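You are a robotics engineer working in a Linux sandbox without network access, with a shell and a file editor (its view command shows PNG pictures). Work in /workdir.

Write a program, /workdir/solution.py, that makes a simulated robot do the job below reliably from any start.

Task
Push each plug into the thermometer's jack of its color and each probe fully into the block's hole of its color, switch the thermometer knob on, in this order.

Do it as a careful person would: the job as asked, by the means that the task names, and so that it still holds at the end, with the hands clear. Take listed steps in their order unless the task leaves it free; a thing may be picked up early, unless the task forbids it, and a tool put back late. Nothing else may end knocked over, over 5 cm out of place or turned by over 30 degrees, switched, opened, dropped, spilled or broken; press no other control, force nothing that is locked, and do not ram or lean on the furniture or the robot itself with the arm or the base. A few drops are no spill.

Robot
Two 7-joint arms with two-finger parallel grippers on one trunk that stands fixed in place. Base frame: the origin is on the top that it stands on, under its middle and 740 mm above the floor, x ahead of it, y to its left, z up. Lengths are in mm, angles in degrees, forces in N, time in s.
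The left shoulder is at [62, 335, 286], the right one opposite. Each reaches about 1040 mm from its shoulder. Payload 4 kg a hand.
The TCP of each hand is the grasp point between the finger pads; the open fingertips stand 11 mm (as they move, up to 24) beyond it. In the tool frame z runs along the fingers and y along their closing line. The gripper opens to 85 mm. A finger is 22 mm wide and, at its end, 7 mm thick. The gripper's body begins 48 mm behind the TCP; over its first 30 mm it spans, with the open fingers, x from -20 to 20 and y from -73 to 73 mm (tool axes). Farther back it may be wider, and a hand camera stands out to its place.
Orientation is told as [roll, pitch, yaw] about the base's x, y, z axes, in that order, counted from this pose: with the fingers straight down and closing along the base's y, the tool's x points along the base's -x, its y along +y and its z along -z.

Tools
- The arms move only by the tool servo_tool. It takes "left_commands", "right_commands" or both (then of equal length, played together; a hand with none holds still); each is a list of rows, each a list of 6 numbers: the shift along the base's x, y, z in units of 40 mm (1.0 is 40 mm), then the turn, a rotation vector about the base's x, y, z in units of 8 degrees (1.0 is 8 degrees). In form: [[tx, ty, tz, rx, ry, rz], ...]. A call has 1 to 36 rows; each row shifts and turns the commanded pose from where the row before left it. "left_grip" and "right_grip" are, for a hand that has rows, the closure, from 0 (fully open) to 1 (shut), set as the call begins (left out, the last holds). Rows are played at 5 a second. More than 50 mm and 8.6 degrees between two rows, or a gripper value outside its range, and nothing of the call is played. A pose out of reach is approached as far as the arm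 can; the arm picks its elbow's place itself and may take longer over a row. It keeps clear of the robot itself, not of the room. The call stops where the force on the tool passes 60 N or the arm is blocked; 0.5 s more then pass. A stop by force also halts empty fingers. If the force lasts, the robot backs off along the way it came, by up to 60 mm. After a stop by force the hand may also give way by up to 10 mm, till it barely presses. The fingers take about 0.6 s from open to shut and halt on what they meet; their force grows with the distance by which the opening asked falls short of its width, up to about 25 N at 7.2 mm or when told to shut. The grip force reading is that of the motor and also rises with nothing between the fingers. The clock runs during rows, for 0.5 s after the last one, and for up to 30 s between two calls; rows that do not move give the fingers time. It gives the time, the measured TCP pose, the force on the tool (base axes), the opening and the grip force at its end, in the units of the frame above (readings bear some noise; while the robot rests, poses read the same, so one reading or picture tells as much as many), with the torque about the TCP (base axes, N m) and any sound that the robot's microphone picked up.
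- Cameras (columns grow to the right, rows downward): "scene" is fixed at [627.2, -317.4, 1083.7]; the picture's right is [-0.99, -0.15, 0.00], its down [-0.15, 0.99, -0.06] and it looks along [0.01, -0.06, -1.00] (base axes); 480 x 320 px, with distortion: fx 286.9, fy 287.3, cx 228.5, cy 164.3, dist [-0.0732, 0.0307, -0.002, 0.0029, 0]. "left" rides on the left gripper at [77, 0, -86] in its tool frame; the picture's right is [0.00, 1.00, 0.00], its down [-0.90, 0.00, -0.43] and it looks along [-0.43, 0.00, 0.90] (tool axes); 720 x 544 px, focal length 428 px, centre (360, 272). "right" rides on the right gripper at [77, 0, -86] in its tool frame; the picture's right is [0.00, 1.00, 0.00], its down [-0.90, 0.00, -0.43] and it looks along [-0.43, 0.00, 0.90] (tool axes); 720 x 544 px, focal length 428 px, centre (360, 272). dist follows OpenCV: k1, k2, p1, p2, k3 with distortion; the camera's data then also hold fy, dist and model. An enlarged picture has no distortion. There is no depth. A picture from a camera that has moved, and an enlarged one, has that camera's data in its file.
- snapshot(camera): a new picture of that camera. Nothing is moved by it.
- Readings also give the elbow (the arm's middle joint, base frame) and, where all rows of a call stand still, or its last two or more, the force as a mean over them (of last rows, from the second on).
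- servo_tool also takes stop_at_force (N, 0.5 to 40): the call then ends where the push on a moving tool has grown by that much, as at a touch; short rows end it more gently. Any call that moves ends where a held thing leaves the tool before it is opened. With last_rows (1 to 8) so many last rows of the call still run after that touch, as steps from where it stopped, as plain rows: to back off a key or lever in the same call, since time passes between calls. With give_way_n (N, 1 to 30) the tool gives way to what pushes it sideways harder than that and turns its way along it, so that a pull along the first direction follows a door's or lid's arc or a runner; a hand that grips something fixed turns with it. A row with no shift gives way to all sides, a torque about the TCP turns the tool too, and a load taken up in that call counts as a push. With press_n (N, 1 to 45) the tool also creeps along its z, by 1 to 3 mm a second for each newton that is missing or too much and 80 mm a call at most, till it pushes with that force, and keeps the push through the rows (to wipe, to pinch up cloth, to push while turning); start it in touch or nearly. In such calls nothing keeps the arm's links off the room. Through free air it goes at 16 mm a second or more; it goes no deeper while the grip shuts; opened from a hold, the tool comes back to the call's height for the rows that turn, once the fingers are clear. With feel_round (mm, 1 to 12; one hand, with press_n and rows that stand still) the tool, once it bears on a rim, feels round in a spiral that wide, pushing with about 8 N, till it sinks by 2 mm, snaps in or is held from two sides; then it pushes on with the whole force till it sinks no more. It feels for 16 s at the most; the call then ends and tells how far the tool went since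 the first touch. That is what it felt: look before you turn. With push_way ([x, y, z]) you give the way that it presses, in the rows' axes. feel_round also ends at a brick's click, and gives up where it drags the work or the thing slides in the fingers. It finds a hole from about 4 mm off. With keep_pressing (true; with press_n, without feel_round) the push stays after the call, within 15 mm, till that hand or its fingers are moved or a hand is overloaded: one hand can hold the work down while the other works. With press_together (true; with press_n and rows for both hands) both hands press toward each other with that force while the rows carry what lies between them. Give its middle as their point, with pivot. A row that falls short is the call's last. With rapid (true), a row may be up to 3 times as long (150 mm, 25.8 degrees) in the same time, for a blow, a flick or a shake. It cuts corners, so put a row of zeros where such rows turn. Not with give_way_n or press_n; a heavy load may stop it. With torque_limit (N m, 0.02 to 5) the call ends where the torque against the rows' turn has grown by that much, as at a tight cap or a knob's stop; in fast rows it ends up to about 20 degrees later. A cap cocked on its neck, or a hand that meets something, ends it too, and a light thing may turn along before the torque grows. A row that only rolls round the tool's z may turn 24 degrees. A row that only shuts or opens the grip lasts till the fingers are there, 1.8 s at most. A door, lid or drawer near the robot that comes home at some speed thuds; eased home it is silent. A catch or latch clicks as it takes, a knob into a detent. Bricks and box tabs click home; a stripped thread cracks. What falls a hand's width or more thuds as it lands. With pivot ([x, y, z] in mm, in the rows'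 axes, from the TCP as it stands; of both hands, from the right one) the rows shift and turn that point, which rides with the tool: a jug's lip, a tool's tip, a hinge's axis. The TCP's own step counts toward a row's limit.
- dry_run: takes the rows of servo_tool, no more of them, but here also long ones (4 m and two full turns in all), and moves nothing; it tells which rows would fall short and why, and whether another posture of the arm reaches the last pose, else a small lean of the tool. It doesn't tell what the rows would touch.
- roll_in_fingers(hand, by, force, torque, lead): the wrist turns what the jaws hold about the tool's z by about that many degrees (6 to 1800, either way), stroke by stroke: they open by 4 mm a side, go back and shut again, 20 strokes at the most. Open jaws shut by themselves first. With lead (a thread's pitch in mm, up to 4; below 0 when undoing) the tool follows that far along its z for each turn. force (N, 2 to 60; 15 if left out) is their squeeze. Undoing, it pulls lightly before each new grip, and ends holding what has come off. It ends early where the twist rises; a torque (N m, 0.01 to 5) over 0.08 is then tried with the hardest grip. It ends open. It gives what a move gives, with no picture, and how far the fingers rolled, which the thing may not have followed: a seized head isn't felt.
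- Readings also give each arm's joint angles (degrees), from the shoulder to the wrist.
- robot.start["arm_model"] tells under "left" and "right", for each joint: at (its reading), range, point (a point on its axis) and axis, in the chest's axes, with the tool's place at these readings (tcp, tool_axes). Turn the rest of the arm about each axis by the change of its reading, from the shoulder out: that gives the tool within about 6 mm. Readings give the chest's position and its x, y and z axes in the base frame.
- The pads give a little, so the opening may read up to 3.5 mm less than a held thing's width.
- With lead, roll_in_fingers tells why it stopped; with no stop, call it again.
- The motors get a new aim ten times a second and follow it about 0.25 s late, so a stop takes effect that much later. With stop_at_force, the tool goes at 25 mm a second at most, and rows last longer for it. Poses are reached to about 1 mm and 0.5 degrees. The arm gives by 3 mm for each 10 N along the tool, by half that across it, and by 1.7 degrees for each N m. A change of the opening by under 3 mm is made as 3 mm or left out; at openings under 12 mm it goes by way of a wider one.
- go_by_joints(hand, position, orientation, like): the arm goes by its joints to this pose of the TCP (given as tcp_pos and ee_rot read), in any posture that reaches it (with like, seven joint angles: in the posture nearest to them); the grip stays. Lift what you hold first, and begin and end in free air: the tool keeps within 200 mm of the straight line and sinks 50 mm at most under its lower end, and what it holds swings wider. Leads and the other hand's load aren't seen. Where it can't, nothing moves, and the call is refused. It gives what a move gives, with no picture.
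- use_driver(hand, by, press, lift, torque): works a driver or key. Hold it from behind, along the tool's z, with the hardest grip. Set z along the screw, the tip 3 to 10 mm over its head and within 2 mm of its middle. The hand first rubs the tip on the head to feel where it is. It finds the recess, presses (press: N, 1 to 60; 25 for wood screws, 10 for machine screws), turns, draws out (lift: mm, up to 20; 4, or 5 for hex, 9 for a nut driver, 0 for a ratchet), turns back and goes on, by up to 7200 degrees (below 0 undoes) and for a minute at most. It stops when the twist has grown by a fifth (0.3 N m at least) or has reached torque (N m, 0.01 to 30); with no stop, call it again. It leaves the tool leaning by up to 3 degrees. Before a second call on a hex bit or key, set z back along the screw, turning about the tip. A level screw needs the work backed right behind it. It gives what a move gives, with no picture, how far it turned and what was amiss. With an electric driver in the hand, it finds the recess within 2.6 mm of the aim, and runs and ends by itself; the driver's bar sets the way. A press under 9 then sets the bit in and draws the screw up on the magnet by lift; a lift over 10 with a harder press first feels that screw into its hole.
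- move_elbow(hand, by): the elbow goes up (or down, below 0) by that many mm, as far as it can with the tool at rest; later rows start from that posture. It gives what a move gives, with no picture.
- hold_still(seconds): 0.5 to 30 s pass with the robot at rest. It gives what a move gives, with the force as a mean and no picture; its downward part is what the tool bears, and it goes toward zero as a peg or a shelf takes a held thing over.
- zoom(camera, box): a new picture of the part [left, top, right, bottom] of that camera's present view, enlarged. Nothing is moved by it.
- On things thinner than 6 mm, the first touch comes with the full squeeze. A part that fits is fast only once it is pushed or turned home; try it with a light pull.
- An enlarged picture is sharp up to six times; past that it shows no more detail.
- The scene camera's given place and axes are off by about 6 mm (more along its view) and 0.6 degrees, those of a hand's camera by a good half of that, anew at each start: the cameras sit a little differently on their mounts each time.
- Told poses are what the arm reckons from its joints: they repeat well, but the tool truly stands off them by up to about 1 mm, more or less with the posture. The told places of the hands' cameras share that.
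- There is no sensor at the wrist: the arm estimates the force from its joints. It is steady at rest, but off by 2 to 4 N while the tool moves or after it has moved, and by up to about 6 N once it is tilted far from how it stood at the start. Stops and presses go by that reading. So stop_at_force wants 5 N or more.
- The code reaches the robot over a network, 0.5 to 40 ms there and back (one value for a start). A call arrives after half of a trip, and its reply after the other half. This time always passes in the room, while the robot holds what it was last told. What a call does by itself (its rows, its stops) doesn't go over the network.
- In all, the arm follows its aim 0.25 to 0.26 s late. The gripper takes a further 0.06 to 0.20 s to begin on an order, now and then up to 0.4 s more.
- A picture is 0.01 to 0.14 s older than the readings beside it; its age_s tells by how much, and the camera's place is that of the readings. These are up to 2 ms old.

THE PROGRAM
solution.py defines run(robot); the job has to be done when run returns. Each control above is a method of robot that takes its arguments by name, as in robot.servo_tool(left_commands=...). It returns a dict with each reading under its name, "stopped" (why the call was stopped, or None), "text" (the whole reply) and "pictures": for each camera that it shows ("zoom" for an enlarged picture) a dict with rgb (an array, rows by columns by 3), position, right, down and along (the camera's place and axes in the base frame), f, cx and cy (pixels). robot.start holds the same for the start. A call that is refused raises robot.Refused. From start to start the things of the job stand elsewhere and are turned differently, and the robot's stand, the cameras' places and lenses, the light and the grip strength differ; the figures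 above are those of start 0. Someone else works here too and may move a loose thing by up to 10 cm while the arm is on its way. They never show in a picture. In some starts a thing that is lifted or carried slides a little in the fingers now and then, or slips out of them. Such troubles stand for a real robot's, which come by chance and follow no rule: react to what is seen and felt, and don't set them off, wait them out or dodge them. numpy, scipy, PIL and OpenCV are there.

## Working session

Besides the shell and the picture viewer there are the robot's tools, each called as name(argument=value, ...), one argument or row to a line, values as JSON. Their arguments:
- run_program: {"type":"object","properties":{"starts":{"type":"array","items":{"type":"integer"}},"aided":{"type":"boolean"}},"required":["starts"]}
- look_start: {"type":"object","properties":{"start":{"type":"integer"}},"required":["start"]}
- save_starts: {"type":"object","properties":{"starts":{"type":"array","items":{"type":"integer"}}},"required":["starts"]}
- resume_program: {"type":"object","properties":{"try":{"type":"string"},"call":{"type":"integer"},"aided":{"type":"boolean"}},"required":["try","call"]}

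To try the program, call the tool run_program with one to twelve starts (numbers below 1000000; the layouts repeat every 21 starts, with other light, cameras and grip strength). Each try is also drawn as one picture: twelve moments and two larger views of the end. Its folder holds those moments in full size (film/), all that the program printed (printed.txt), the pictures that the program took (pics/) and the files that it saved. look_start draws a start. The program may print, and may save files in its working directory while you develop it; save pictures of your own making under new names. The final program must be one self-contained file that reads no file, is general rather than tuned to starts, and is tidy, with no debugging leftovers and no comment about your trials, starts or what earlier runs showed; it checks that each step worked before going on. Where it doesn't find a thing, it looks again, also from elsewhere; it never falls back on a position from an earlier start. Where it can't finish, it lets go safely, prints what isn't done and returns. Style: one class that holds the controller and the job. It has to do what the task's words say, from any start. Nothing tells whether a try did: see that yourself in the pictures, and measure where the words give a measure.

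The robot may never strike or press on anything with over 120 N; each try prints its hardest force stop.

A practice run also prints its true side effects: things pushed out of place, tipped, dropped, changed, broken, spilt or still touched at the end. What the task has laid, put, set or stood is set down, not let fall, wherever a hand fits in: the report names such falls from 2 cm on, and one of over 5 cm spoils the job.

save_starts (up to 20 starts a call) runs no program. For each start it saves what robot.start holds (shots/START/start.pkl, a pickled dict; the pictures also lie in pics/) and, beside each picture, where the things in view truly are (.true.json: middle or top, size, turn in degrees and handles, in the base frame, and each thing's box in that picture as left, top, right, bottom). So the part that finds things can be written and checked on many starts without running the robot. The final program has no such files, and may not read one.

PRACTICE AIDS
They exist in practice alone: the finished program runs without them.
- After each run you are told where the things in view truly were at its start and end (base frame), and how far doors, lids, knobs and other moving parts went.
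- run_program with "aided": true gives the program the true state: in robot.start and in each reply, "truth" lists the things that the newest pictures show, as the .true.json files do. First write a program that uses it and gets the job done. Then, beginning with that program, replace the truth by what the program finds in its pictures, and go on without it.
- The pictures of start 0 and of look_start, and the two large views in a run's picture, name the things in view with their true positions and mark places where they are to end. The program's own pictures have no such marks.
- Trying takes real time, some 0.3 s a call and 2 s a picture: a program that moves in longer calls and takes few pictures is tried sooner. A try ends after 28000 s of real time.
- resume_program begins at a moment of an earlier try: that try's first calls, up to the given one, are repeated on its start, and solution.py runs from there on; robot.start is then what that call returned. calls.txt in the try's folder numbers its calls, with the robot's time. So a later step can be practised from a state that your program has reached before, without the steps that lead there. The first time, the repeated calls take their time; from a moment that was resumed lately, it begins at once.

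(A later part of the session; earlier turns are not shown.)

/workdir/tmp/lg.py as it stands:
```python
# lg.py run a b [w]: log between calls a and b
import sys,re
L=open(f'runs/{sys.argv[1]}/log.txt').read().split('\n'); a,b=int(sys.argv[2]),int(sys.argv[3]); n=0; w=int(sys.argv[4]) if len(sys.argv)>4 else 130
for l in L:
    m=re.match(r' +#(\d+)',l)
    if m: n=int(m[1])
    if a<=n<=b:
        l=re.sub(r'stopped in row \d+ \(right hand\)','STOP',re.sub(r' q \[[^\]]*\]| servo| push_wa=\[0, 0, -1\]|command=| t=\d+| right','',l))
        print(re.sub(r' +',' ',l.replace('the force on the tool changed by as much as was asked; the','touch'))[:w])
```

View /workdir/tmp/a.png

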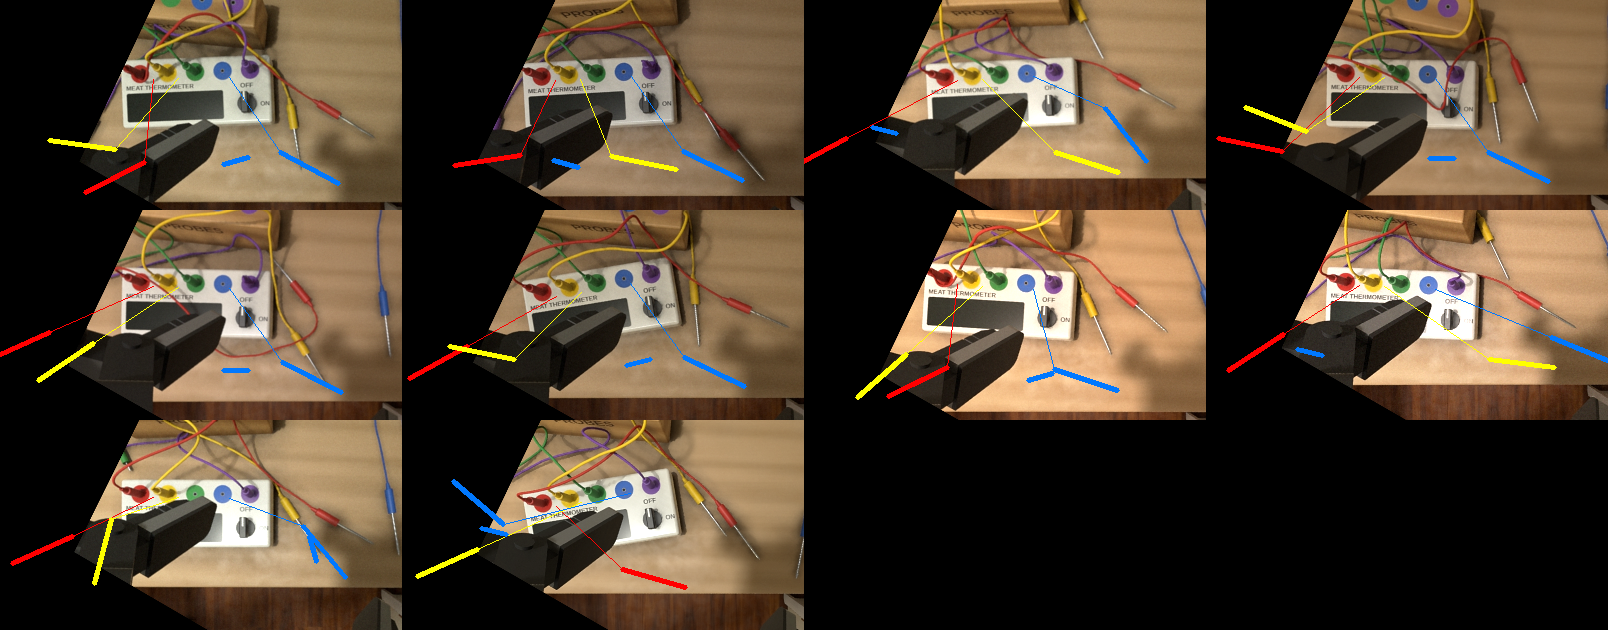

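run_program(
  starts=[63,64,66,67,68,69,70,71,72,75,79,82],
  aided=true,
)

```text
start 63: the program ran to its end; ended at 1294 s after 755 calls; force stops 0; side effects: none; picture: runs/037_start63/film.png
truly, at the start (base frame, mm): red lead middle [872.0, -500.0, 2.0]; red plug middle [793.0, -599.0, 6.0], turned -49.0 degrees; red probe middle [738.0, -589.0, 7.0], turned -49.0 degrees; yellow lead middle [828.0, -430.0, 2.0]; yellow plug middle [749.0, -528.0, 6.0], turned -48.0 degrees; yellow probe middle [695.0, -518.0, 7.0], turned -48.0 degrees; green lead middle [477.0, -141.0, 2.0]; green plug middle [405.0, -246.0, 6.0], turned -44.0 degrees; green probe middle [351.0, -240.0, 7.0], turned -44.0 degrees; blue lead middle [939.0, -522.0, 2.0]; blue plug middle [893.0, -640.0, 6.0], turned -31.0 degrees; blue probe middle [838.0, -647.0, 7.0], turned -31.0 degrees; purple lead middle [573.0, -188.0, 2.0]; purple plug middle [492.0, -285.0, 6.0], turned -49.0 degrees; purple probe middle [438.0, -275.0, 7.0], turned -49.0 degrees; thermometer knob middle [666.0, -441.0, 43.0], turned to 0.0 degrees (shut 0.0, open 90.0)
truly, at the end (base frame, mm): red lead middle [679.0, -321.0, 106.0]; red plug middle [592.0, -287.0, 46.0], turned -63.0 degrees; red probe middle [673.0, -237.0, 70.0], turned -172.0 degrees; yellow lead middle [658.0, -303.0, 99.0]; yellow plug middle [620.0, -318.0, 46.0], turned -74.0 degrees; yellow probe middle [699.0, -270.0, 70.0], turned -78.0 degrees; green lead middle [690.0, -262.0, 90.0]; green plug middle [649.0, -349.0, 46.0], turned -42.0 degrees; green probe middle [726.0, -302.0, 70.0], turned 32.0 degrees; blue lead middle [769.0, -344.0, 105.0]; blue plug middle [677.0, -380.0, 46.0], turned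 -60.0 degrees; blue probe middle [752.0, -335.0, 70.0], turned -57.0 degrees; purple lead middle [699.0, -339.0, 97.0]; purple plug middle [706.0, -411.0, 46.0], turned -52.0 degrees; purple probe middle [779.0, -367.0, 70.0], turned -117.0 degrees; thermometer knob middle [663.0, -442.0, 43.0], turned to 89.2 degrees (shut 0.0, open 90.0)
truly, parts that move: thermometer knob turns from 0 (shut) to 90 (open) degrees: 0 at the start, 0 to 89.2 on the way, 89.2 at the end
All plugs and probes are in, and the knob is on.
real 1058 s

start 64: the program ran to its end; ended at 1317 s after 760 calls; force stops 0; side effects: none; picture: runs/037_start64/film.png
truly, at the start (base frame, mm): red lead middle [849.0, -498.0, 2.0]; red plug middle [788.0, -608.0, 6.0], turned -39.0 degrees; red probe middle [732.0, -607.0, 7.0], turned -39.0 degrees; yellow lead middle [836.0, -367.0, 2.0]; yellow plug middle [798.0, -488.0, 6.0], turned -27.0 degrees; yellow probe middle [744.0, -498.0, 7.0], turned -27.0 degrees; green lead middle [579.0, -88.0, 2.0]; green plug middle [504.0, -190.0, 6.0], turned -46.0 degrees; green probe middle [450.0, -183.0, 7.0], turned -46.0 degrees; blue lead middle [990.0, -508.0, 2.0]; blue plug middle [937.0, -622.0, 6.0], turned -35.0 degrees; blue probe middle [882.0, -626.0, 7.0], turned -35.0 degrees; purple lead middle [580.0, -186.0, 2.0]; purple plug middle [504.0, -287.0, 6.0], turned -46.0 degrees; purple probe middle [450.0, -279.0, 7.0], turned -46.0 degrees; thermometer knob middle [660.0, -455.0, 43.0], turned to 0.0 degrees (shut 0.0, open 90.0)
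truly, at the end (base frame, mm): red lead middle [624.0, -284.0, 94.0]; red plug middle [586.0, -301.0, 46.0], turned -67.0 degrees; red probe middle [648.0, -215.0, 70.0], turned -91.0 degrees; yellow lead middle [600.0, -264.0, 63.0]; yellow plug middle [615.0, -332.0, 46.0], turned -72.0 degrees; yellow probe middle [673.0, -249.0, 70.0], turned -105.0 degrees; green lead middle [734.0, -296.0, 87.0]; green plug middle [644.0, -363.0, 46.0], turned -37.0 degrees; green probe middle [698.0, -282.0, 71.0], turned -139.0 degrees; blue lead middle [650.0, -339.0, 91.0]; blue plug middle [673.0, -393.0, 46.0], turned -71.0 degrees; blue probe middle [723.0, -316.0, 70.0], turned 154.0 degrees; purple lead middle [688.0, -347.0, 93.0]; purple plug middle [701.0, -424.0, 46.0], turned -42.0 degrees; purple probe middle [748.0, -350.0, 70.0], turned -41.0 degrees; thermometer knob middle [659.0, -455.0, 43.0], turned to 90.0 degrees (shut 0.0, open 90.0)
truly, parts that move: thermometer knob turns from 0 (shut) to 90 (open) degrees: 0 at the start, 0 to 90 on the way, 90 at the end
All plugs and probes are in, and the knob is on.
real 1134 s

start 66: the program ran to its end; ended at 1527 s after 858 calls; force stops 0; side effects: none; picture: runs/037_start66/film.png
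truly, at the start (base frame, mm): red lead middle [879.0, -479.0, 2.0]; red plug middle [804.0, -581.0, 6.0], turned -46.0 degrees; red probe middle [749.0, -573.0, 7.0], turned -46.0 degrees; yellow lead middle [870.0, -369.0, 2.0]; yellow plug middle [816.0, -483.0, 6.0], turned -35.0 degrees; yellow probe middle [762.0, -487.0, 7.0], turned -35.0 degrees; green lead middle [524.0, -114.0, 2.0]; green plug middle [445.0, -213.0, 6.0], turned -48.0 degrees; green probe middle [391.0, -204.0, 7.0], turned -48.0 degrees; blue lead middle [1026.0, -483.0, 4.0]; blue plug middle [966.0, -586.0, 6.0], turned -72.0 degrees; blue probe middle [920.0, -556.0, 7.0], turned -72.0 degrees; purple lead middle [577.0, -154.0, 2.0]; purple plug middle [512.0, -262.0, 6.0], turned -41.0 degrees; purple probe middle [457.0, -260.0, 7.0], turned -41.0 degrees; thermometer knob middle [641.0, -459.0, 43.0], turned to 0.0 degrees (shut 0.0, open 90.0)
truly, at the end (base frame, mm): red lead middle [623.0, -314.0, 75.0]; red plug middle [527.0, -392.0, 46.0], turned -145.0 degrees; red probe middle [669.0, -229.0, 70.0], turned 68.0 degrees; yellow lead middle [638.0, -336.0, 76.0]; yellow plug middle [541.0, -431.0, 46.0], turned -71.0 degrees; yellow probe middle [696.0, -261.0, 70.0], turned 97.0 degrees; green lead middle [671.0, -386.0, 68.0]; green plug middle [556.0, -471.0, 46.0], turned -75.0 degrees; green probe middle [724.0, -293.0, 70.0], turned -123.0 degrees; blue lead middle [682.0, -387.0, 97.0]; blue plug middle [570.0, -510.0, 47.0], turned -99.0 degrees; blue probe middle [751.0, -324.0, 70.0], turned -9.0 degrees; purple lead middle [684.0, -439.0, 61.0]; purple plug middle [585.0, -550.0, 46.0], turned 136.0 degrees; purple probe middle [779.0, -356.0, 70.0],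 turned -28.0 degrees; thermometer knob middle [534.0, -562.0, 43.0], turned to 89.9 degrees (shut 0.0, open 90.0)
truly, parts that move: thermometer knob turns from 0 (shut) to 90 (open) degrees: 0 at the start, 0 to 90 on the way, 89.9 at the end
Setback in install blue plug - it does not come to lie well
Setback in install green probe - the fingers did not close on it alone
Setback in install yellow probe - the fingers did not close on it alone
Setback in install yellow probe - the fingers did not close on it alone
Setback in install red probe - the fingers did not close on it alone
Setback in install red probe - the fingers did not close on it alone
All plugs and probes are in, and the knob is on.
real 1304 s

start 67: the program ran to its end; ended at 1860 s after 957 calls; force stops 0; side effects: none; picture: runs/037_start67/film.png
truly, at the start (base frame, mm): red lead middle [862.0, -489.0, 2.0]; red plug middle [794.0, -596.0, 6.0], turned -42.0 degrees; red probe middle [738.0, -591.0, 7.0], turned -42.0 degrees; yellow lead middle [809.0, -405.0, 2.0]; yellow plug middle [752.0, -518.0, 6.0], turned -36.0 degrees; yellow probe middle [698.0, -520.0, 7.0], turned -36.0 degrees; green lead middle [485.0, -105.0, 2.0]; green plug middle [436.0, -222.0, 6.0], turned -32.0 degrees; green probe middle [382.0, -227.0, 7.0], turned -32.0 degrees; blue lead middle [956.0, -502.0, 2.0]; blue plug middle [898.0, -614.0, 6.0], turned -37.0 degrees; blue probe middle [843.0, -615.0, 7.0], turned -37.0 degrees; purple lead middle [530.0, -179.0, 2.0]; purple plug middle [484.0, -297.0, 6.0], turned -31.0 degrees; purple probe middle [429.0, -304.0, 7.0], turned -31.0 degrees; thermometer knob middle [654.0, -453.0, 43.0], turned to 0.0 degrees (shut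 0.0, open 90.0)
truly, at the end (base frame, mm): red lead middle [557.0, -245.0, 100.0]; red plug middle [583.0, -308.0, 46.0], turned -70.0 degrees; red probe middle [641.0, -214.0, 70.0], turned 162.0 degrees; yellow lead middle [692.0, -290.0, 111.0]; yellow plug middle [610.0, -341.0, 46.0], turned -75.0 degrees; yellow probe middle [674.0, -240.0, 70.0], turned 46.0 degrees; green lead middle [732.0, -300.0, 88.0]; green plug middle [636.0, -373.0, 46.0], turned -56.0 degrees; green probe middle [706.0, -267.0, 70.0], turned -179.0 degrees; blue lead middle [731.0, -339.0, 115.0]; blue plug middle [662.0, -406.0, 46.0], turned 99.0 degrees; blue probe middle [738.0, -294.0, 70.0], turned 167.0 degrees; purple lead middle [708.0, -356.0, 54.0]; purple plug middle [688.0, -439.0, 46.0], turned 148.0 degrees; purple probe middle [771.0, -321.0, 71.0], turned -124.0 degrees; thermometer knob middle [644.0, -467.0, 43.0], turned to 90.0 degrees (shut 0.0, open 90.0)
truly, parts that move: thermometer knob turns from 0 (shut) to 90 (open) degrees: 0 at the start, 0 to 90 on the way, 90 at the end
Setback in install yellow probe - it slipped from the fingers
All plugs and probes are in, and the knob is on.
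real 1911 s

start 68: the program ran to its end; ended at 1806 s after 892 calls; force stops 0; side effects: none; picture: runs/037_start68/film.png
truly, at the start (base frame, mm): red lead middle [870.0, -482.0, 3.0]; red plug middle [799.0, -586.0, 6.0], turned -44.0 degrees; red probe middle [743.0, -581.0, 7.0], turned -44.0 degrees; yellow lead middle [819.0, -419.0, 2.0]; yellow plug middle [751.0, -526.0, 6.0], turned -41.0 degrees; yellow probe middle [697.0, -524.0, 7.0], turned -41.0 degrees; green lead middle [551.0, -45.0, 2.0]; green plug middle [509.0, -164.0, 6.0], turned -29.0 degrees; green probe middle [454.0, -173.0, 7.0], turned -29.0 degrees; blue lead middle [943.0, -489.0, 3.0]; blue plug middle [934.0, -615.0, 6.0], turned -12.0 degrees; blue probe middle [883.0, -639.0, 7.0], turned -17.0 degrees; purple lead middle [641.0, -117.0, 2.0]; purple plug middle [575.0, -218.0, 6.0], turned -43.0 degrees; purple probe middle [521.0, -213.0, 7.0], turned -43.0 degrees; thermometer knob middle [656.0, -459.0, 43.0], turned to 0.0 degrees (shut 0.0, open 90.0)
truly, at the end (base frame, mm): red lead middle [489.0, -341.0, 47.0]; red plug middle [511.0, -296.0, 46.0], turned -53.0 degrees; red probe middle [333.0, -253.0, 7.0], turned -127.0 degrees; yellow lead middle [476.0, -363.0, 41.0]; yellow plug middle [539.0, -327.0, 46.0], turned -56.0 degrees; yellow probe middle [368.0, -236.0, 6.0], turned -130.0 degrees; green lead middle [603.0, -307.0, 30.0]; green plug middle [568.0, -358.0, 46.0], turned -38.0 degrees; green probe middle [485.0, -211.0, 7.0], turned 66.0 degrees; blue lead middle [603.0, -418.0, 37.0]; blue plug middle [627.0, -371.0, 6.0], turned 54.0 degrees; blue probe middle [662.0, -541.0, 6.0], turned -166.0 degrees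; purple lead middle [647.0, -403.0, 58.0]; purple plug middle [625.0, -419.0, 46.0], turned -150.0 degrees; purple probe middle [642.0, -317.0, 7.0], turned -171.0 degrees; thermometer knob middle [582.0, -450.0, 43.0], turned to 0.0 degrees (shut 0.0, open 90.0)
truly, parts that move: thermometer knob turns from 0 (shut) to 90 (open) degrees: 0 at the start, 0 to 0 on the way, 0 at the end
Setback in install blue plug - its tip does not meet the socket
Setback in install blue plug - the hand cannot come to its socket
Setback in install blue plug - it does not come to lie well
Setback in install blue plug - it does not come to lie well
Setback in install blue plug - it does not come to lie well
Setback in install blue plug - it does not come to lie well
Giving up: not every plug could be seated.
Not done: the blue plug is not fully in; the red probe is not fully in; the yellow probe is not fully in; the green probe is not fully in; the blue probe is not fully in; the purple probe is not fully in; the knob is not on.
real 1870 s

start 69: the program ran to its end; ended at 2005 s after 1149 calls; force stops 0; side effects: none; picture: runs/037_start69/film.png
truly, at the start (base frame, mm): red lead middle [888.0, -435.0, 2.0]; red plug middle [831.0, -548.0, 6.0], turned -36.0 degrees; red probe middle [776.0, -549.0, 7.0], turned -36.0 degrees; yellow lead middle [835.0, -404.0, 2.0]; yellow plug middle [763.0, -508.0, 6.0], turned -44.0 degrees; yellow probe middle [708.0, -503.0, 7.0], turned -44.0 degrees; green lead middle [524.0, -55.0, 2.0]; green plug middle [493.0, -177.0, 6.0], turned -24.0 degrees; green probe middle [440.0, -191.0, 7.0], turned -24.0 degrees; blue lead middle [1023.0, -480.0, 4.0]; blue plug middle [966.0, -588.0, 6.0], turned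 -64.0 degrees; blue probe middle [916.0, -565.0, 7.0], turned -64.0 degrees; purple lead middle [583.0, -184.0, 2.0]; purple plug middle [509.0, -289.0, 6.0], turned -51.0 degrees; purple probe middle [456.0, -278.0, 7.0], turned -51.0 degrees; thermometer knob middle [659.0, -458.0, 43.0], turned to 0.0 degrees (shut 0.0, open 90.0)
truly, at the end (base frame, mm): red lead middle [540.0, -244.0, 92.0]; red plug middle [585.0, -306.0, 46.0], turned -49.0 degrees; red probe middle [615.0, -252.0, 70.0], turned -156.0 degrees; yellow lead middle [672.0, -347.0, 99.0]; yellow plug middle [614.0, -337.0, 46.0], turned -71.0 degrees; yellow probe middle [651.0, -273.0, 70.0], turned -156.0 degrees; green lead middle [681.0, -266.0, 85.0]; green plug middle [642.0, -368.0, 46.0], turned -46.0 degrees; green probe middle [687.0, -295.0, 70.0], turned -38.0 degrees; blue lead middle [716.0, -373.0, 89.0]; blue plug middle [671.0, -399.0, 46.0], turned -82.0 degrees; blue probe middle [723.0, -316.0, 70.0], turned 33.0 degrees; purple lead middle [702.0, -350.0, 96.0]; purple plug middle [699.0, -430.0, 46.0], turned 112.0 degrees; purple probe middle [760.0, -337.0, 71.0], turned -7.0 degrees; thermometer knob middle [657.0, -461.0, 43.0], turned to 89.6 degrees (shut 0.0, open 90.0)
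truly, parts that move: thermometer knob turns from 0 (shut) to 90 (open) degrees: 0 at the start, 0 to 89.6 on the way, 89.6 at the end
Setback in park yellow probe - the fingers did not close on it alone
Setback in park yellow probe - the fingers did not close on it alone
Setback in install blue probe - it does not go into its socket
Setback in install yellow probe - it slipped from the fingers
Setback in install yellow probe - it slipped from the fingers
Setback in install yellow probe - the fingers did not close on it alone
Setback in install yellow probe - it slipped from the fingers
All plugs and probes are in, and the knob is on.
real 2228 s

start 70: the program ran to its end; ended at 1299 s after 750 calls; force stops 0; side effects: none; picture: runs/037_start70/film.png
truly, at the start (base frame, mm): red lead middle [890.0, -477.0, 2.0]; red plug middle [813.0, -578.0, 6.0], turned -47.0 degrees; red probe middle [758.0, -569.0, 7.0], turned -47.0 degrees; yellow lead middle [881.0, -359.0, 2.0]; yellow plug middle [809.0, -457.0, 6.0], turned -48.0 degrees; yellow probe middle [756.0, -448.0, 7.0], turned -48.0 degrees; green lead middle [538.0, -36.0, 2.0]; green plug middle [505.0, -158.0, 6.0], turned -25.0 degrees; green probe middle [452.0, -171.0, 7.0], turned -25.0 degrees; blue lead middle [916.0, -542.0, 2.0]; blue plug middle [854.0, -652.0, 6.0], turned -39.0 degrees; blue probe middle [799.0, -651.0, 7.0], turned -39.0 degrees; purple lead middle [573.0, -157.0, 2.0]; purple plug middle [508.0, -266.0, 6.0], turned -40.0 degrees; purple probe middle [454.0, -265.0, 7.0], turned -40.0 degrees; thermometer knob middle [653.0, -453.0, 43.0], turned to 0.0 degrees (shut 0.0, open 90.0)
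truly, at the end (base frame, mm): red lead middle [670.0, -316.0, 115.0]; red plug middle [590.0, -295.0, 46.0], turned -46.0 degrees; red probe middle [633.0, -228.0, 70.0], turned -93.0 degrees; yellow lead middle [590.0, -265.0, 78.0]; yellow plug middle [616.0, -328.0, 46.0], turned -71.0 degrees; yellow probe middle [664.0, -256.0, 70.0], turned 166.0 degrees; green lead middle [731.0, -348.0, 88.0]; green plug middle [642.0, -361.0, 46.0], turned -56.0 degrees; green probe middle [696.0, -284.0, 70.0], turned 174.0 degrees; blue lead middle [744.0, -317.0, 87.0]; blue plug middle [668.0, -394.0, 46.0], turned -67.0 degrees; blue probe middle [727.0, -313.0, 70.0], turned -120.0 degrees; purple lead middle [698.0, -334.0, 89.0]; purple plug middle [694.0, -427.0, 46.0], turned -57.0 degrees; purple probe middle [758.0, -341.0, 70.0], turned 10.0 degrees; thermometer knob middle [649.0, -454.0, 43.0], turned to 90.0 degrees (shut 0.0, open 90.0)
truly, parts that move: thermometer knob turns from 0 (shut) to 90 (open) degrees: 0 at the start, 0 to 90 on the way, 90 at the end
All plugs and probes are in, and the knob is on.
real 1147 s

start 71: the program ran to its end; ended at 1590 s after 872 calls; force stops 0; side effects: none; picture: runs/037_start71/film.png
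truly, at the start (base frame, mm): red lead middle [881.0, -444.0, 2.0]; red plug middle [823.0, -556.0, 6.0], turned -35.0 degrees; red probe middle [768.0, -559.0, 7.0], turned -35.0 degrees; yellow lead middle [813.0, -426.0, 2.0]; yellow plug middle [739.0, -529.0, 6.0], turned -45.0 degrees; yellow probe middle [685.0, -523.0, 7.0], turned -45.0 degrees; green lead middle [503.0, -115.0, 2.0]; green plug middle [436.0, -222.0, 6.0], turned -42.0 degrees; green probe middle [381.0, -218.0, 7.0], turned -42.0 degrees; blue lead middle [954.0, -449.0, 2.0]; blue plug middle [940.0, -575.0, 6.0], turned -16.0 degrees; blue probe middle [889.0, -596.0, 7.0], turned -16.0 degrees; purple lead middle [561.0, -198.0, 2.0]; purple plug middle [494.0, -306.0, 6.0], turned -41.0 degrees; purple probe middle [440.0, -303.0, 7.0], turned -41.0 degrees; thermometer knob middle [654.0, -453.0, 43.0], turned to 0.0 degrees (shut 0.0, open 90.0)
truly, at the end (base frame, mm): red lead middle [566.0, -238.0, 84.0]; red plug middle [583.0, -299.0, 46.0], turned -52.0 degrees; red probe middle [651.0, -207.0, 70.0], turned 175.0 degrees; yellow lead middle [653.0, -296.0, 98.0]; yellow plug middle [611.0, -330.0, 46.0], turned -59.0 degrees; yellow probe middle [680.0, -237.0, 70.0], turned 87.0 degrees; green lead middle [650.0, -265.0, 91.0]; green plug middle [639.0, -361.0, 46.0], turned -42.0 degrees; green probe middle [710.0, -267.0, 71.0], turned -47.0 degrees; blue lead middle [761.0, -362.0, 77.0]; blue plug middle [668.0, -392.0, 46.0], turned 69.0 degrees; blue probe middle [739.0, -297.0, 70.0], turned 158.0 degrees; purple lead middle [685.0, -341.0, 90.0]; purple plug middle [696.0, -423.0, 46.0], turned -75.0 degrees; purple probe middle [768.0, -327.0, 70.0], turned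 8.0 degrees; thermometer knob middle [653.0, -454.0, 43.0], turned to 90.0 degrees (shut 0.0, open 90.0)
truly, parts that move: thermometer knob turns from 0 (shut) to 90 (open) degrees: 0 at the start, 0 to 90 on the way, 90 at the end
All plugs and probes are in, and the knob is on.
real 1569 s

start 72: the program ran to its end; ended at 2345 s after 1188 calls; force stops 0; side effects: none; picture: runs/037_start72/film.png
truly, at the start (base frame, mm): red lead middle [946.0, -433.0, 3.0]; red plug middle [865.0, -526.0, 6.0], turned -47.0 degrees; red probe middle [810.0, -517.0, 7.0], turned -47.0 degrees; yellow lead middle [784.0, -444.0, 2.0]; yellow plug middle [717.0, -547.0, 6.0], turned -34.0 degrees; yellow probe middle [663.0, -551.0, 7.0], turned -34.0 degrees; green lead middle [484.0, -100.0, 2.0]; green plug middle [433.0, -216.0, 6.0], turned -33.0 degrees; green probe middle [378.0, -220.0, 7.0], turned -33.0 degrees; blue lead middle [916.0, -499.0, 2.0]; blue plug middle [914.0, -625.0, 6.0], turned -11.0 degrees; blue probe middle [865.0, -651.0, 7.0], turned -11.0 degrees; purple lead middle [538.0, -193.0, 2.0]; purple plug middle [477.0, -304.0, 6.0], turned -38.0 degrees; purple probe middle [423.0, -305.0, 7.0], turned -38.0 degrees; thermometer knob middle [663.0, -442.0, 43.0], turned to 0.0 degrees (shut 0.0, open 90.0)
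truly, at the end (base frame, mm): red lead middle [661.0, -316.0, 88.0]; red plug middle [589.0, -287.0, 46.0], turned -98.0 degrees; red probe middle [650.0, -228.0, 70.0], turned -39.0 degrees; yellow lead middle [599.0, -278.0, 65.0]; yellow plug middle [619.0, -316.0, 46.0], turned -76.0 degrees; yellow probe middle [680.0, -258.0, 70.0], turned 176.0 degrees; green lead middle [645.0, -279.0, 77.0]; green plug middle [650.0, -345.0, 46.0], turned -40.0 degrees; green probe middle [710.0, -288.0, 71.0], turned -21.0 degrees; blue lead middle [753.0, -371.0, 77.0]; blue plug middle [681.0, -373.0, 46.0], turned -106.0 degrees; blue probe middle [739.0, -317.0, 70.0], turned -178.0 degrees; purple lead middle [695.0, -362.0, 72.0]; purple plug middle [712.0, -402.0, 46.0], turned -69.0 degrees; purple probe middle [769.0, -347.0, 70.0], turned 60.0 degrees; thermometer knob middle [672.0, -436.0, 43.0], turned to 90.0 degrees (shut 0.0, open 90.0)
truly, parts that move: thermometer knob turns from 0 (shut) to 90 (open) degrees: 0 at the start, 0 to 90 on the way, 90 at the end
All plugs and probes are in, and the knob is on.
real 2594 s

start 75: the program ran to its end; ended at 2688 s after 1352 calls; force stops 0; side effects: none; picture: runs/037_start75/film.png
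truly, at the start (base frame, mm): red lead middle [871.0, -473.0, 2.0]; red plug middle [806.0, -582.0, 6.0], turned -41.0 degrees; red probe middle [750.0, -579.0, 7.0], turned -41.0 degrees; yellow lead middle [812.0, -416.0, 2.0]; yellow plug middle [744.0, -523.0, 6.0], turned -41.0 degrees; yellow probe middle [690.0, -520.0, 7.0], turned -41.0 degrees; green lead middle [528.0, -69.0, 2.0]; green plug middle [464.0, -178.0, 6.0], turned -40.0 degrees; green probe middle [409.0, -176.0, 7.0], turned -40.0 degrees; blue lead middle [1015.0, -497.0, 2.0]; blue plug middle [950.0, -603.0, 6.0], turned -72.0 degrees; blue probe middle [904.0, -572.0, 7.0], turned -72.0 degrees; purple lead middle [566.0, -141.0, 2.0]; purple plug middle [507.0, -253.0, 6.0], turned -37.0 degrees; purple probe middle [453.0, -254.0, 7.0], turned -37.0 degrees; thermometer knob middle [649.0, -449.0, 43.0], turned to 0.0 degrees (shut 0.0, open 90.0)
truly, at the end (base frame, mm): red lead middle [598.0, -411.0, 104.0]; red plug middle [529.0, -367.0, 46.0], turned -61.0 degrees; red probe middle [632.0, -377.0, 70.0], turned -146.0 degrees; yellow lead middle [632.0, -408.0, 103.0]; yellow plug middle [559.0, -397.0, 46.0], turned -58.0 degrees; yellow probe middle [672.0, -388.0, 70.0], turned -130.0 degrees; green lead middle [666.0, -422.0, 95.0]; green plug middle [589.0, -426.0, 46.0], turned -57.0 degrees; green probe middle [713.0, -399.0, 71.0], turned -142.0 degrees; blue lead middle [705.0, -454.0, 100.0]; blue plug middle [619.0, -455.0, 46.0], turned -77.0 degrees; blue probe middle [753.0, -410.0, 92.0], turned -8.0 degrees; purple lead middle [680.0, -582.0, 43.0]; purple plug middle [650.0, -484.0, 47.0], turned 156.0 degrees; purple probe middle [718.0, -681.0, 6.0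], turned -165.0 degrees; thermometer knob middle [609.0, -517.0, 43.0], turned to 0.0 degrees (shut 0.0, open 90.0)
truly, parts that move: thermometer knob turns from 0 (shut) to 90 (open) degrees: 0 at the start, 0 to 0 on the way, 0 at the end
Setback in install purple probe - its tip does not meet the socket
Setback in install purple probe - its tip does not meet the socket
Setback in install purple probe - its tip does not meet the socket
Setback in install purple probe - its tip does not meet the socket
Setback in install purple probe - its tip does not meet the socket
Setback in install purple probe - it lies otherwise than it seemed
Giving up: not every probe could be seated.
Not done: the purple probe is not fully in; the knob is not on.
real 3151 s

start 79: the program ran to its end; ended at 4268 s after 2025 calls; force stops 0; side effects: none; picture: runs/037_start79/film.png
truly, at the start (base frame, mm): red lead middle [964.0, -443.0, 4.0]; red plug middle [877.0, -521.0, 7.0], turned -42.0 degrees; red probe middle [822.0, -516.0, 7.0], turned -42.0 degrees; yellow lead middle [838.0, -503.0, 3.0]; yellow plug middle [743.0, -587.0, 6.0], turned -58.0 degrees; yellow probe middle [692.0, -569.0, 7.0], turned -58.0 degrees; green lead middle [488.0, -107.0, 2.0]; green plug middle [435.0, -222.0, 6.0], turned -34.0 degrees; green probe middle [380.0, -226.0, 7.0], turned -34.0 degrees; blue lead middle [891.0, -475.0, 3.0]; blue plug middle [885.0, -601.0, 6.0], turned -15.0 degrees; blue probe middle [835.0, -625.0, 7.0], turned -13.0 degrees; purple lead middle [556.0, -210.0, 2.0]; purple plug middle [480.0, -311.0, 6.0], turned -47.0 degrees; purple probe middle [425.0, -303.0, 7.0], turned -47.0 degrees; thermometer knob middle [667.0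, -441.0, 43.0], turned to 0.0 degrees (shut 0.0, open 90.0)
truly, at the end (base frame, mm): red lead middle [611.0, -318.0, 93.0]; red plug middle [539.0, -432.0, 46.0], turned 4.0 degrees; red probe middle [637.0, -223.0, 70.0], turned -74.0 degrees; yellow lead middle [584.0, -531.0, 1.0]; yellow plug middle [581.0, -432.0, 47.0], turned -33.0 degrees; yellow probe middle [570.0, -570.0, -191.0], turned 29.0 degrees; green lead middle [734.0, -356.0, 97.0]; green plug middle [623.0, -432.0, 46.0], turned -15.0 degrees; green probe middle [707.0, -270.0, 70.0], turned -122.0 degrees; blue lead middle [598.0, -521.0, -6.0]; blue plug middle [665.0, -432.0, 46.0], turned -165.0 degrees; blue probe middle [559.0, -563.0, -214.0], turned -49.0 degrees; purple lead middle [701.0, -330.0, 105.0]; purple plug middle [707.0, -432.0, 46.0], turned 157.0 degrees; purple probe middle [777.0, -316.0, 70.0], turned 150.0 degrees; thermometer knob middle [701.0, -484.0, 43.0], turned to 0.0 degrees (shut 0.0, open 90.0)
truly, parts that move: thermometer knob turns from 0 (shut) to 90 (open) degrees: 0 at the start, 0 to 0.2 on the way, 0 at the end
Setback in park yellow probe - the fingers did not close on it alone
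Setback in install blue plug - its tip does not meet the socket
Setback in park blue probe - it is not to be seen
Setback in park blue probe - it is not to be seen
Setback in install blue probe - it is not to be seen
Setback in install blue probe - it is not to be seen
Setback in install yellow probe - it is not to be seen
Setback in install yellow probe - it is not to be seen
Setback in install blue probe - it is not to be seen
Setback in install blue probe - it is not to be seen
Setback in install yellow probe - it is not to be seen
Setback in install yellow probe - it is not to be seen
Setback in install blue probe - it is not to be seen
Setback in install blue probe - it is not to be seen
Setback in install yellow probe - it is not to be seen
Setback in install yellow probe - it is not to be seen
Giving up: not every probe could be seated.
Not done: the yellow probe is not fully in; the blue probe is not fully in; the knob is not on.
real 4652 s

start 82: the program ran to its end; ended at 2793 s after 1357 calls; force stops 0; side effects: none; picture: runs/037_start82/film.png
truly, at the start (base frame, mm): red lead middle [884.0, -483.0, 2.0]; red plug middle [814.0, -588.0, 6.0], turned -46.0 degrees; red probe middle [758.0, -581.0, 7.0], turned -46.0 degrees; yellow lead middle [797.0, -418.0, 2.0]; yellow plug middle [750.0, -530.0, 6.0], turned -21.0 degrees; yellow probe middle [699.0, -547.0, 7.0], turned -21.0 degrees; green lead middle [593.0, -69.0, 3.0]; green plug middle [522.0, -155.0, 6.0], turned -26.0 degrees; green probe middle [464.0, -160.0, 7.0], turned -32.0 degrees; blue lead middle [921.0, -533.0, 2.0]; blue plug middle [865.0, -646.0, 6.0], turned -36.0 degrees; blue probe middle [810.0, -649.0, 7.0], turned -36.0 degrees; purple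 lead middle [548.0, -132.0, 2.0]; purple plug middle [510.0, -253.0, 6.0], turned -27.0 degrees; purple probe middle [456.0, -263.0, 7.0], turned -27.0 degrees; thermometer knob middle [636.0, -467.0, 43.0], turned to 0.0 degrees (shut 0.0, open 90.0)
truly, at the end (base frame, mm): red lead middle [627.0, -330.0, 84.0]; red plug middle [565.0, -266.0, 46.0], turned -79.0 degrees; red probe middle [639.0, -263.0, 70.0], turned 157.0 degrees; yellow lead middle [630.0, -322.0, 77.0]; yellow plug middle [592.0, -299.0, 46.0], turned -68.0 degrees; yellow probe middle [672.0, -290.0, 70.0], turned -67.0 degrees; green lead middle [652.0, -314.0, 68.0]; green plug middle [618.0, -331.0, 46.0], turned -61.0 degrees; green probe middle [705.0, -316.0, 70.0], turned 61.0 degrees; blue lead middle [730.0, -305.0, 80.0]; blue plug middle [645.0, -363.0, 46.0], turned -73.0 degrees; blue probe middle [738.0, -342.0, 70.0], turned 20.0 degrees; purple lead middle [691.0, -358.0, 92.0]; purple plug middle [672.0, -395.0, 46.0], turned 155.0 degrees; purple probe middle [771.0, -368.0, 71.0], turned 41.0 degrees; thermometer knob middle [628.0, -424.0, 43.0], turned to 90.0 degrees (shut 0.0, open 90.0)
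truly, parts that move: thermometer knob turns from 0 (shut) to 90 (open) degrees: 0 at the start, 0 to 90 on the way, 90 at the end
All plugs and probes are in, and the knob is on.
real 3483 s
```

```bash
cd /workdir; export PYTHONPATH=$PYTHONPATH:tmp; cat tmp/t62.py; python3 tmp/t62.py $(ls runs | grep 037_)
```

```text
# rack motion over a run (my estimates)
from rp import *
for run in sys.argv[1:]:
    last={}; o=[]
    for f in sorted(glob.glob(f'runs/{run}/state_*.pkl'),key=lambda s:int(s.split('_')[-1][:-4])):
        s=pickle.load(open(f,'rb'))
        for k,r in s['racks'].items():
            if k not in last: last[k]=(r,r)
            a,b=last[k]
            if np.linalg.norm(r.centre-b.centre)>4 or abs(r.yaw-b.yaw)>2:
                o.append('%s %s(%.0f,%.0f,%.0f°)'%(f.split('_')[-1][:-4],k[:2],*uv(r.centre-a.centre)[:2],r.yaw-a.yaw)); last[k]=(a,r)
    print(run,' '.join(o))
037_start63 017 pl(-3,-8,-0°) 017 pr(-3,-7,-1°) 755 pl(-1,-6,-3°)
037_start64 015 pl(-4,-3,-0°) 015 pr(-4,-3,-1°) 760 pl(-2,1,-4°)
037_start66 076 pl(14,-26,-13°) 124 pl(9,-66,-16°) 262 pl(14,-69,-17°) 279 pl(15,-97,-6°) 432 pl(19,-126,-17°) 577 pr(4,1,0°) 858 pl(24,-123,-21°)
037_start67 368 pl(8,-12,-4°) 563 pr(1,-5,1°) 659 pr(2,-7,4°) 757 pr(4,-3,6°) 957 pl(11,-8,-7°)
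037_start68 015 pl(3,-3,0°) 325 pl(-6,-37,-18°) 380 pl(-27,-53,-32°) 416 pl(-22,-35,-18°) 484 pl(-42,-41,-8°) 495 pl(-50,-41,-6°)
037_start69 569 pr(2,-4,0°) 667 pr(2,-3,7°) 681 pr(2,-7,12°)
037_start70 019 pl(5,1,-1°) 019 pr(3,3,-1°) 590 pr(8,3,-1°) 750 pl(7,1,-4°)
037_start71 015 pl(7,-3,-0°) 015 pr(9,-1,0°) 602 pr(11,-2,2°) 872 pl(9,-1,-3°)
037_start72 019 pl(-4,-4,0°) 019 pr(-4,-4,0°) 063 pl(-0,-6,0°) 153 pl(0,-5,3°) 300 pl(-2,-8,3°) 796 pr(-1,-5,3°) 814 pl(-8,4,4°) 816 pl(1,3,8°) 1088 pl(-1,7,5°) 1162 pl(-4,6,2°) 1188 pl(1,11,-3°)
037_start75 025 pl(-6,-1,-1°) 025 pr(-6,-1,0°) 080 pl(3,-30,-13°) 289 pl(6,-57,-5°) 619 pr(-13,-34,-24°) 630 pr(-9,-65,7°) 632 pl(4,-64,-0°) 632 pr(-4,-79,20°) 776 pr(-4,-76,16°) 847 pr(51,-92,12°) 907 pl(4,-71,4°) 907 pr(55,-97,19°) 909 pl(5,-88,8°) 909 pr(60,-105,30°) 1054 pr(59,-101,29°) 1135 pr(60,-106,31°)
037_start79 015 pl(8,4,1°) 015 pr(9,6,1°) 148 pl(1,4,2°) 224 pl(12,-21,11°) 351 pl(31,-57,34°) 405 pl(53,-67,43°) 474 pl(50,-71,44°) 904 pr(11,10,1°) 1052 pr(11,11,3°)
037_start82 018 pl(-4,4,0°) 018 pr(-3,3,0°) 411 pl(-45,4,3°) 616 pr(-4,-1,-2°) 823 pr(-3,-3,5°) 836 pr(-2,-5,9°) 933 pr(-0,-5,13°) 1200 pr(1,-6,11°) 1241 pr(1,-6,8°) 1342 pl(-46,16,6°) 1354 pl(-46,19,8°) 1357 pl(-45,23,5°)
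```

```bash
cd /workdir; export PYTHONPATH=$PYTHONPATH:tmp; cat tmp/ev2.py; python3 tmp/ev2.py 037_start66 037_start68 037_start67 | cut -c1-420
```

```text
# ev2.py run...: terse per-step events
import sys,re
for run in sys.argv[1:]:
  L=open(f'runs/{run}/log.txt').read().split('\n'); n=0; o=[run]
  for l in L:
    m=re.match(r' +#(\d+)',l)
    if m: n=int(m[1])
    l=re.sub(r' +',' ',l)
    if 'heard' in l: o.append(l.split('heard: ')[1])
    if m:=re.match(r'> (install|park) \(\((\w+),(\w+)',l): o.append('\n%d %s %s%s'%(n,m[2],m[3],' park' if m[1]=='park' else ''))
    if m:=re.match(r'> let_go \(<\w+ \w+ c=\[ ?(\d+)\S* +(\d+).*hd=(\S+)',l): o.append('%d lay(%s,%s,%s)'%(n,*m.groups()))
    if m:=re.match(r'> (examine|brush|draw_out|seat|tow|switch|grip_again|check_row)',l): o.append('%d %s'%(n,m[1]))
    if m:=re.match(r'< standing_out (\S+)',l): o.append('out=%s'%m[1].replace('.00','').replace('.50','.5'))
    if m:=re.match(r'< push_on_end (\S+)',l): o.append('felt=%s'%m[1][:-1])
    if m:=re.match(r'< find_point (.*)',l): o.append('pt=%s'%(','.join(m[1].strip('[]').split()[:2])))
    if l.startswith('< enter False') or l.startswith('!!'): o.append('%d %s'%(n,l))
    if m:=re.match(r'> (turn_part) \(\((\w+),\w+\),?(.*)\)',l): o.append('%d %s(%s,%s)'%(n,m[1][:4],m[2],m[3]))
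    if m:=re.match(r'< arch_side (.*)',l): o.append('arch'+m[1])
    if 'limit at 60' in l: o.append('%d FORCE'%n)
    if 'feel_ro' in l: o.append('feel')
  print(' '.join(o))
037_start66 
27 purple plug 40 seat snap out=-1 felt=-0.0 
69 green plug 87 seat snap out=0 felt=0.7 
117 yellow plug 136 lay(871,81,120) 149 seat feel snap out=None out=-1.5 felt=-0.0 
183 red plug 186 turn(purple,-80) 197 turn(purple,-80) 219 lay(874,81,120) 232 seat snap out=-0.5 out=0 felt=0.4 
270 red probe park 291 lay(469,57,15) 
294 yellow probe park 311 lay(545,94,50) 
314 blue plug 333 lay(876,101,105) 347 lay(896,71,135) 361 lay(896,111,135) 376 lay(896,71,135) 379 !! install it does not come to lie well 
379 blue plug 395 seat feel snap out=-1 felt=0.1 
426 blue probe park 444 lay(551,65,44) 447 check_row out=-0.5 out=-2 out=-0.5 out=-1.5 out=-0.5 
450 green probe 465 !! pick the fingers did not close on it alone 
465 green probe 478 seat arch1 pt=0.5,-0.3 snap out=1.5 felt=0.4 
514 purple probe 531 seat arch-1 pt=0.3,-0.6 out=10 out=3 snap felt=0.3 
574 blue probe 590 seat arch-1 pt=-0.2,-0. snap out=-0.5 felt=0.4 
623 yellow probe 642 !! pick the fingers did not close on it alone 
642 yellow probe 660 !! pick the fingers did not close on it alone 
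660 red probe 680 !! pick the fingers did not close on it alone 
680 red probe 700 !! pick the fingers did not close on it alone 
700 yellow probe 718 lay(472,59,4) 731 seat arch1 pt=0.3,-0.4 snap out=-1.5 out=-2 felt=0.6 
775 red probe 793 seat arch1 pt=-0.5,-1.6 snap out=-0.5 out=0 felt=0.4 834 check_row out=0 out=-1.5 out=0 out=-0.5 out=-1 838 check_row out=-0.5 out=-1 out=-0.5 out=0.5 out=1.5 841 switch
037_start68 
18 purple plug 33 lay(527,79,120) 48 seat snap out=-1 felt=0.0 
77 green plug 94 seat snap out=1 felt=0.2 
124 yellow plug 142 lay(767,60,0) 155 seat snap out=0.5 felt=0.1 
182 red plug 186 turn(purple,-80) 211 lay(767,60,0) 225 seat snap out=0 felt=0.3 
257 red probe park 274 lay(439,77,29) 
277 yellow probe park 294 lay(491,104,-1) 
297 blue plug 321 seat 333 brush 345 brush feel out=None 369 draw_out 384 !! touch_top its tip does not meet the socket 402 !! lay_down the hand does not get where it is sent 
406 blue plug 426 seat 440 brush 452 brush feel out=None 474 draw_out 486 !! seat the hand cannot come to its socket 486 !! lay_down there is no free spot to lay it down 
489 blue plug 499 examine 504 tow 515 lay(834,110,120) 522 examine 527 tow 538 lay(834,110,120) 545 examine 553 tow 564 lay(835,110,120) 571 examine 576 tow 587 lay(834,110,120) 590 !! install it does not come to lie well 
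590 blue plug 598 examine 603 tow 614 lay(834,110,120) 621 examine 629 tow 640 lay(834,110,120) 647 examine 652 tow 664 lay(835,110,120) 671 examine 676 tow 687 lay(835,110,120) 690 !! install it does not come to lie well 
690 blue plug 698 examine 706 tow 718 lay(834,110,120) 725 examine 730 tow 741 lay(835,110,120) 748 examine 753 tow 764 lay(835,110,120) 771 examine 776 tow 787 lay(834,110,120) 790 !! install it does not come to lie well 
790 blue plug 798 examine 806 tow 817 lay(834,110,120) 824 examine 829 tow 840 lay(835,110,120) 847 examine 852 tow 863 lay(834,110,120) 870 examine 875 tow 886 lay(834,110,120) 889 !! install it does not come to lie well
037_start67 
18 purple plug 32 seat snap out=0 felt=-0.0 
58 green plug 75 seat snap out=-1.5 felt=0.2 
105 yellow plug 123 lay(765,62,15) 136 seat snap out=-1 felt=0.0 
166 red plug 170 turn(purple,-80) 182 turn(purple,-80) 204 lay(764,62,-0) 218 seat snap out=-0.5 felt=0.0 
249 red probe park 271 lay(573,45,22) 
274 yellow probe park 293 lay(535,75,-8) 
296 blue plug 317 lay(763,62,-0) 331 seat snap out=-1 felt=0.2 
361 blue probe park 380 lay(964,88,157) 383 check_row out=1.5 out=0 out=-1 out=-1.5 out=-1 
386 green probe 400 seat arch1 pt=-0.4,-1. snap out=1 felt=0.1 
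435 purple probe 452 seat arch-1 pt=0.,-0.5 out=1.5 out=2 snap felt=Non out=1.5 felt=Non out=0 511 draw_out out=21.5 533 draw_out pop out=42 553 draw_out 561 seat arch-1 573 brush pt=0.,-1.2 snap out=0.5 felt=Non out=1.5 felt=Non out=1 622 draw_out out=21 642 draw_out pop out=42.5 662 draw_out 672 lay(850,37,162) 694 seat arch-1 708 brush pt=-0.,-0. snap out=1 felt=0.3 
743 blue probe 746 turn(purple,80) 770 seat arch-1 pt=0.1,0.5 snap out=-0.5 felt=Non out=0.5 felt=0.2 
816 yellow probe 833 seat arch1 pt=-0.3,-0.8 848 !! seat it slipped from the fingers 
852 yellow probe out=42.5 out=41.5 snap felt=-0.1 
877 red probe 894 seat arch-1 pt=-0.3,-0.5 snap out=-0.5 out=-1 felt=-0.3 934 check_row out=-2 out=-1.5 out=-0.5 out=0.5 out=1 937 check_row out=-1.5 out=0 out=-1 out=-0.5 out=-2 940 switch
```

```bash
cd /workdir; export PYTHONPATH=$PYTHONPATH:tmp; python3 tmp/lg.py 037_start66 62 77 160; echo; python3 tmp/lg.py 037_start75 70 81 160; echo; python3 tmp/lg.py 037_start82 400 412 160
```

```text
 #62 1 grip=0.89 [793.2 127.6 84.6] F [-0.4 5.4 1.7] w 10.1 
 #63 3 [789.3 162. 84.1] F [-1.1 3.6 -0.5] w 10.1 
 #64 4 stop_at=6 [789.3 162.4 76.1] F [-1.8 4.1 3.1] w 10.1 STOP: touch 
 #65 12 press_n=8.5 [789.4 162.5 75.7] F [-2.3 3.7 7.7] w 10.4 
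 #66 6 press_n=2.5 [789.3 161.9 76.5] F [-1.7 4.9 4. ] w 7.6 
 #67 1 [788.9 161.6 80.7] F [-2.6 3.6 -3.5] w 7.6 
 #68 3 [794.2 118.4 100.4] F [-2.1 3.7 -4.2] w 7.2 
 #69 3 grip=0.71 [794.2 118.4 100.4] F [-1.6 4.4 -1.5] w 25.2 
< push_on_end -0.01
> install ((green,plug))
> clear_socket ((green,plug))
 #70 3 grip=0.0 [794.1 118.5 100.3] F [-1.5 4.5 -0.9] w 85.3 
> go_home ()
 #71 14 [696.9 178.3 325.1] F [-0.5 0.6 -1.5] w 85.3 
 #72 11 [703.8 134.1 171.8] F [-0.9 0.8 1.3] w 85.3 
 #73 snapshot
< cord_near None
 #74 3 grip=0.0 [703.8 134.1 172.1] F [-0.9 0.8 1.3] w 85.3 
> sweep (((green,plug)))
 #75 9 [626. 90.4 346. ] F [-1.9 2.4 -0.9] w 85.3 
 #76 snapshot
loose (<red plug c=[979.2 161.2 6. ] hd=91 sl=-0 m=0.07>,<red probe c=[935. 155.2 7. ] hd=90 sl=-0 m=0.06>,<yellow plug c=[917. 239.4 6. ] hd=102 sl=-0 m=0.08>,
> inspect ((green,plug))
 #77 10 [495.3 101.3 144.6] F [-1.5 3. 1.2] w 85.3 

 #70 6 press_n=4.5 [789.6 175.6 76.3] F [-1.1 1. 6. ] w 7.6 
 #71 1 [789.9 174.4 77.4] F [-0.8 -0.9 -2.7] w 7.6 
 #72 3 [791.3 130.7 97.4] F [0.1 0.5 1.3] w 9.9 STOP: the held thing left the tool; the commanded pose is now the
 #73 3 grip=0.71 [791.3 130.8 97.3] F [0. 0.5 1.3] w 25.1 
< push_on_end 0.51
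> install ((green,plug))
> clear_socket ((green,plug))
 #74 3 grip=0.0 [791.3 130.8 97.3] F [0.1 0.4 1.4] w 85.1 
> go_home ()
 #75 14 [688.5 187.7 326.2] F [1.1 0.3 0.1] w 85.1 
 #76 11 [705.8 152.2 169.5] F [ 0.8 -1.3 2.8] w 85.1 
 #77 snapshot
< cord_near None
 #78 3 grip=0.0 [705.8 152.3 169.6] F [ 0.7 -1.4 2.8] w 85.1 
> sweep (((green,plug)))
 #79 9 [625.2 89. 345.6] F [-0.3 0.6 1.3] w 85.1 
 #80 snapshot
loose (<red plug c=[980.8 160.3 6. ] hd=96 sl=-0 m=0.08>,<red probe c=[937.3 150.9 7. ] hd=95 sl=-0 m=0.07>,<yellow probe c=[853.2 149.7 7. ] hd=94 sl=-0 m=0.08
> inspect ((green,plug))
 #81 11 [454.1 135.3 144. ] F [-0.8 -0.2 2.1] w 85.1 

 #400 4 [856. 133.6 68.9] F [-1. 0.1 -1.1] w 13.2 
> lay_down ()
 #401 20 [643.3 121.4 342.8] F [ 0.6 -1. -1.7] w 13.2 
 #402 23 [887.6 110.8 56. ] F [-0. -1.1 -1.8] w 13.2 
> let_go (<yellow probe c=[887.2 113.7 7. ] hd=111 sl=0>)
 #403 12 stop_at=6 [888.5 110.5 26.4] F [-1.2 -1.6 1.3] w 13.2 STOP: touch
 #404 3 grip=0.67 [888.4 110.5 26.4] F [-0.9 -1.5 0.6] w 28.4 
 #405 4 [891.6 100.5 99.7] F [-1. -0.6 -1.1] w 28.4 
> install ((blue,plug))
> clear_socket ((blue,plug))
 #406 3 grip=0.0 [891.6 100.5 99.7] F [-1. -0.6 -0.8] w 85.2 
 #407 9 [752.7 125.8 170.4] F [-0. 0.4 -0.9] w 85.2 
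 #408 snapshot
< cord_near None
 #409 3 grip=0.0 [752.9 125.9 170.4] F [-0.1 0.3 -0.8] w 85.2 
> sweep (((blue,plug)))
 #410 10 [579.8 91.4 345.9] F [-0.9 -0.5 -0.2] w 85.2 
 #411 snapshot
 #412 11 [834. 66.5 301.5] F [ 0.6 -1. -0.3] w 85.2 
```

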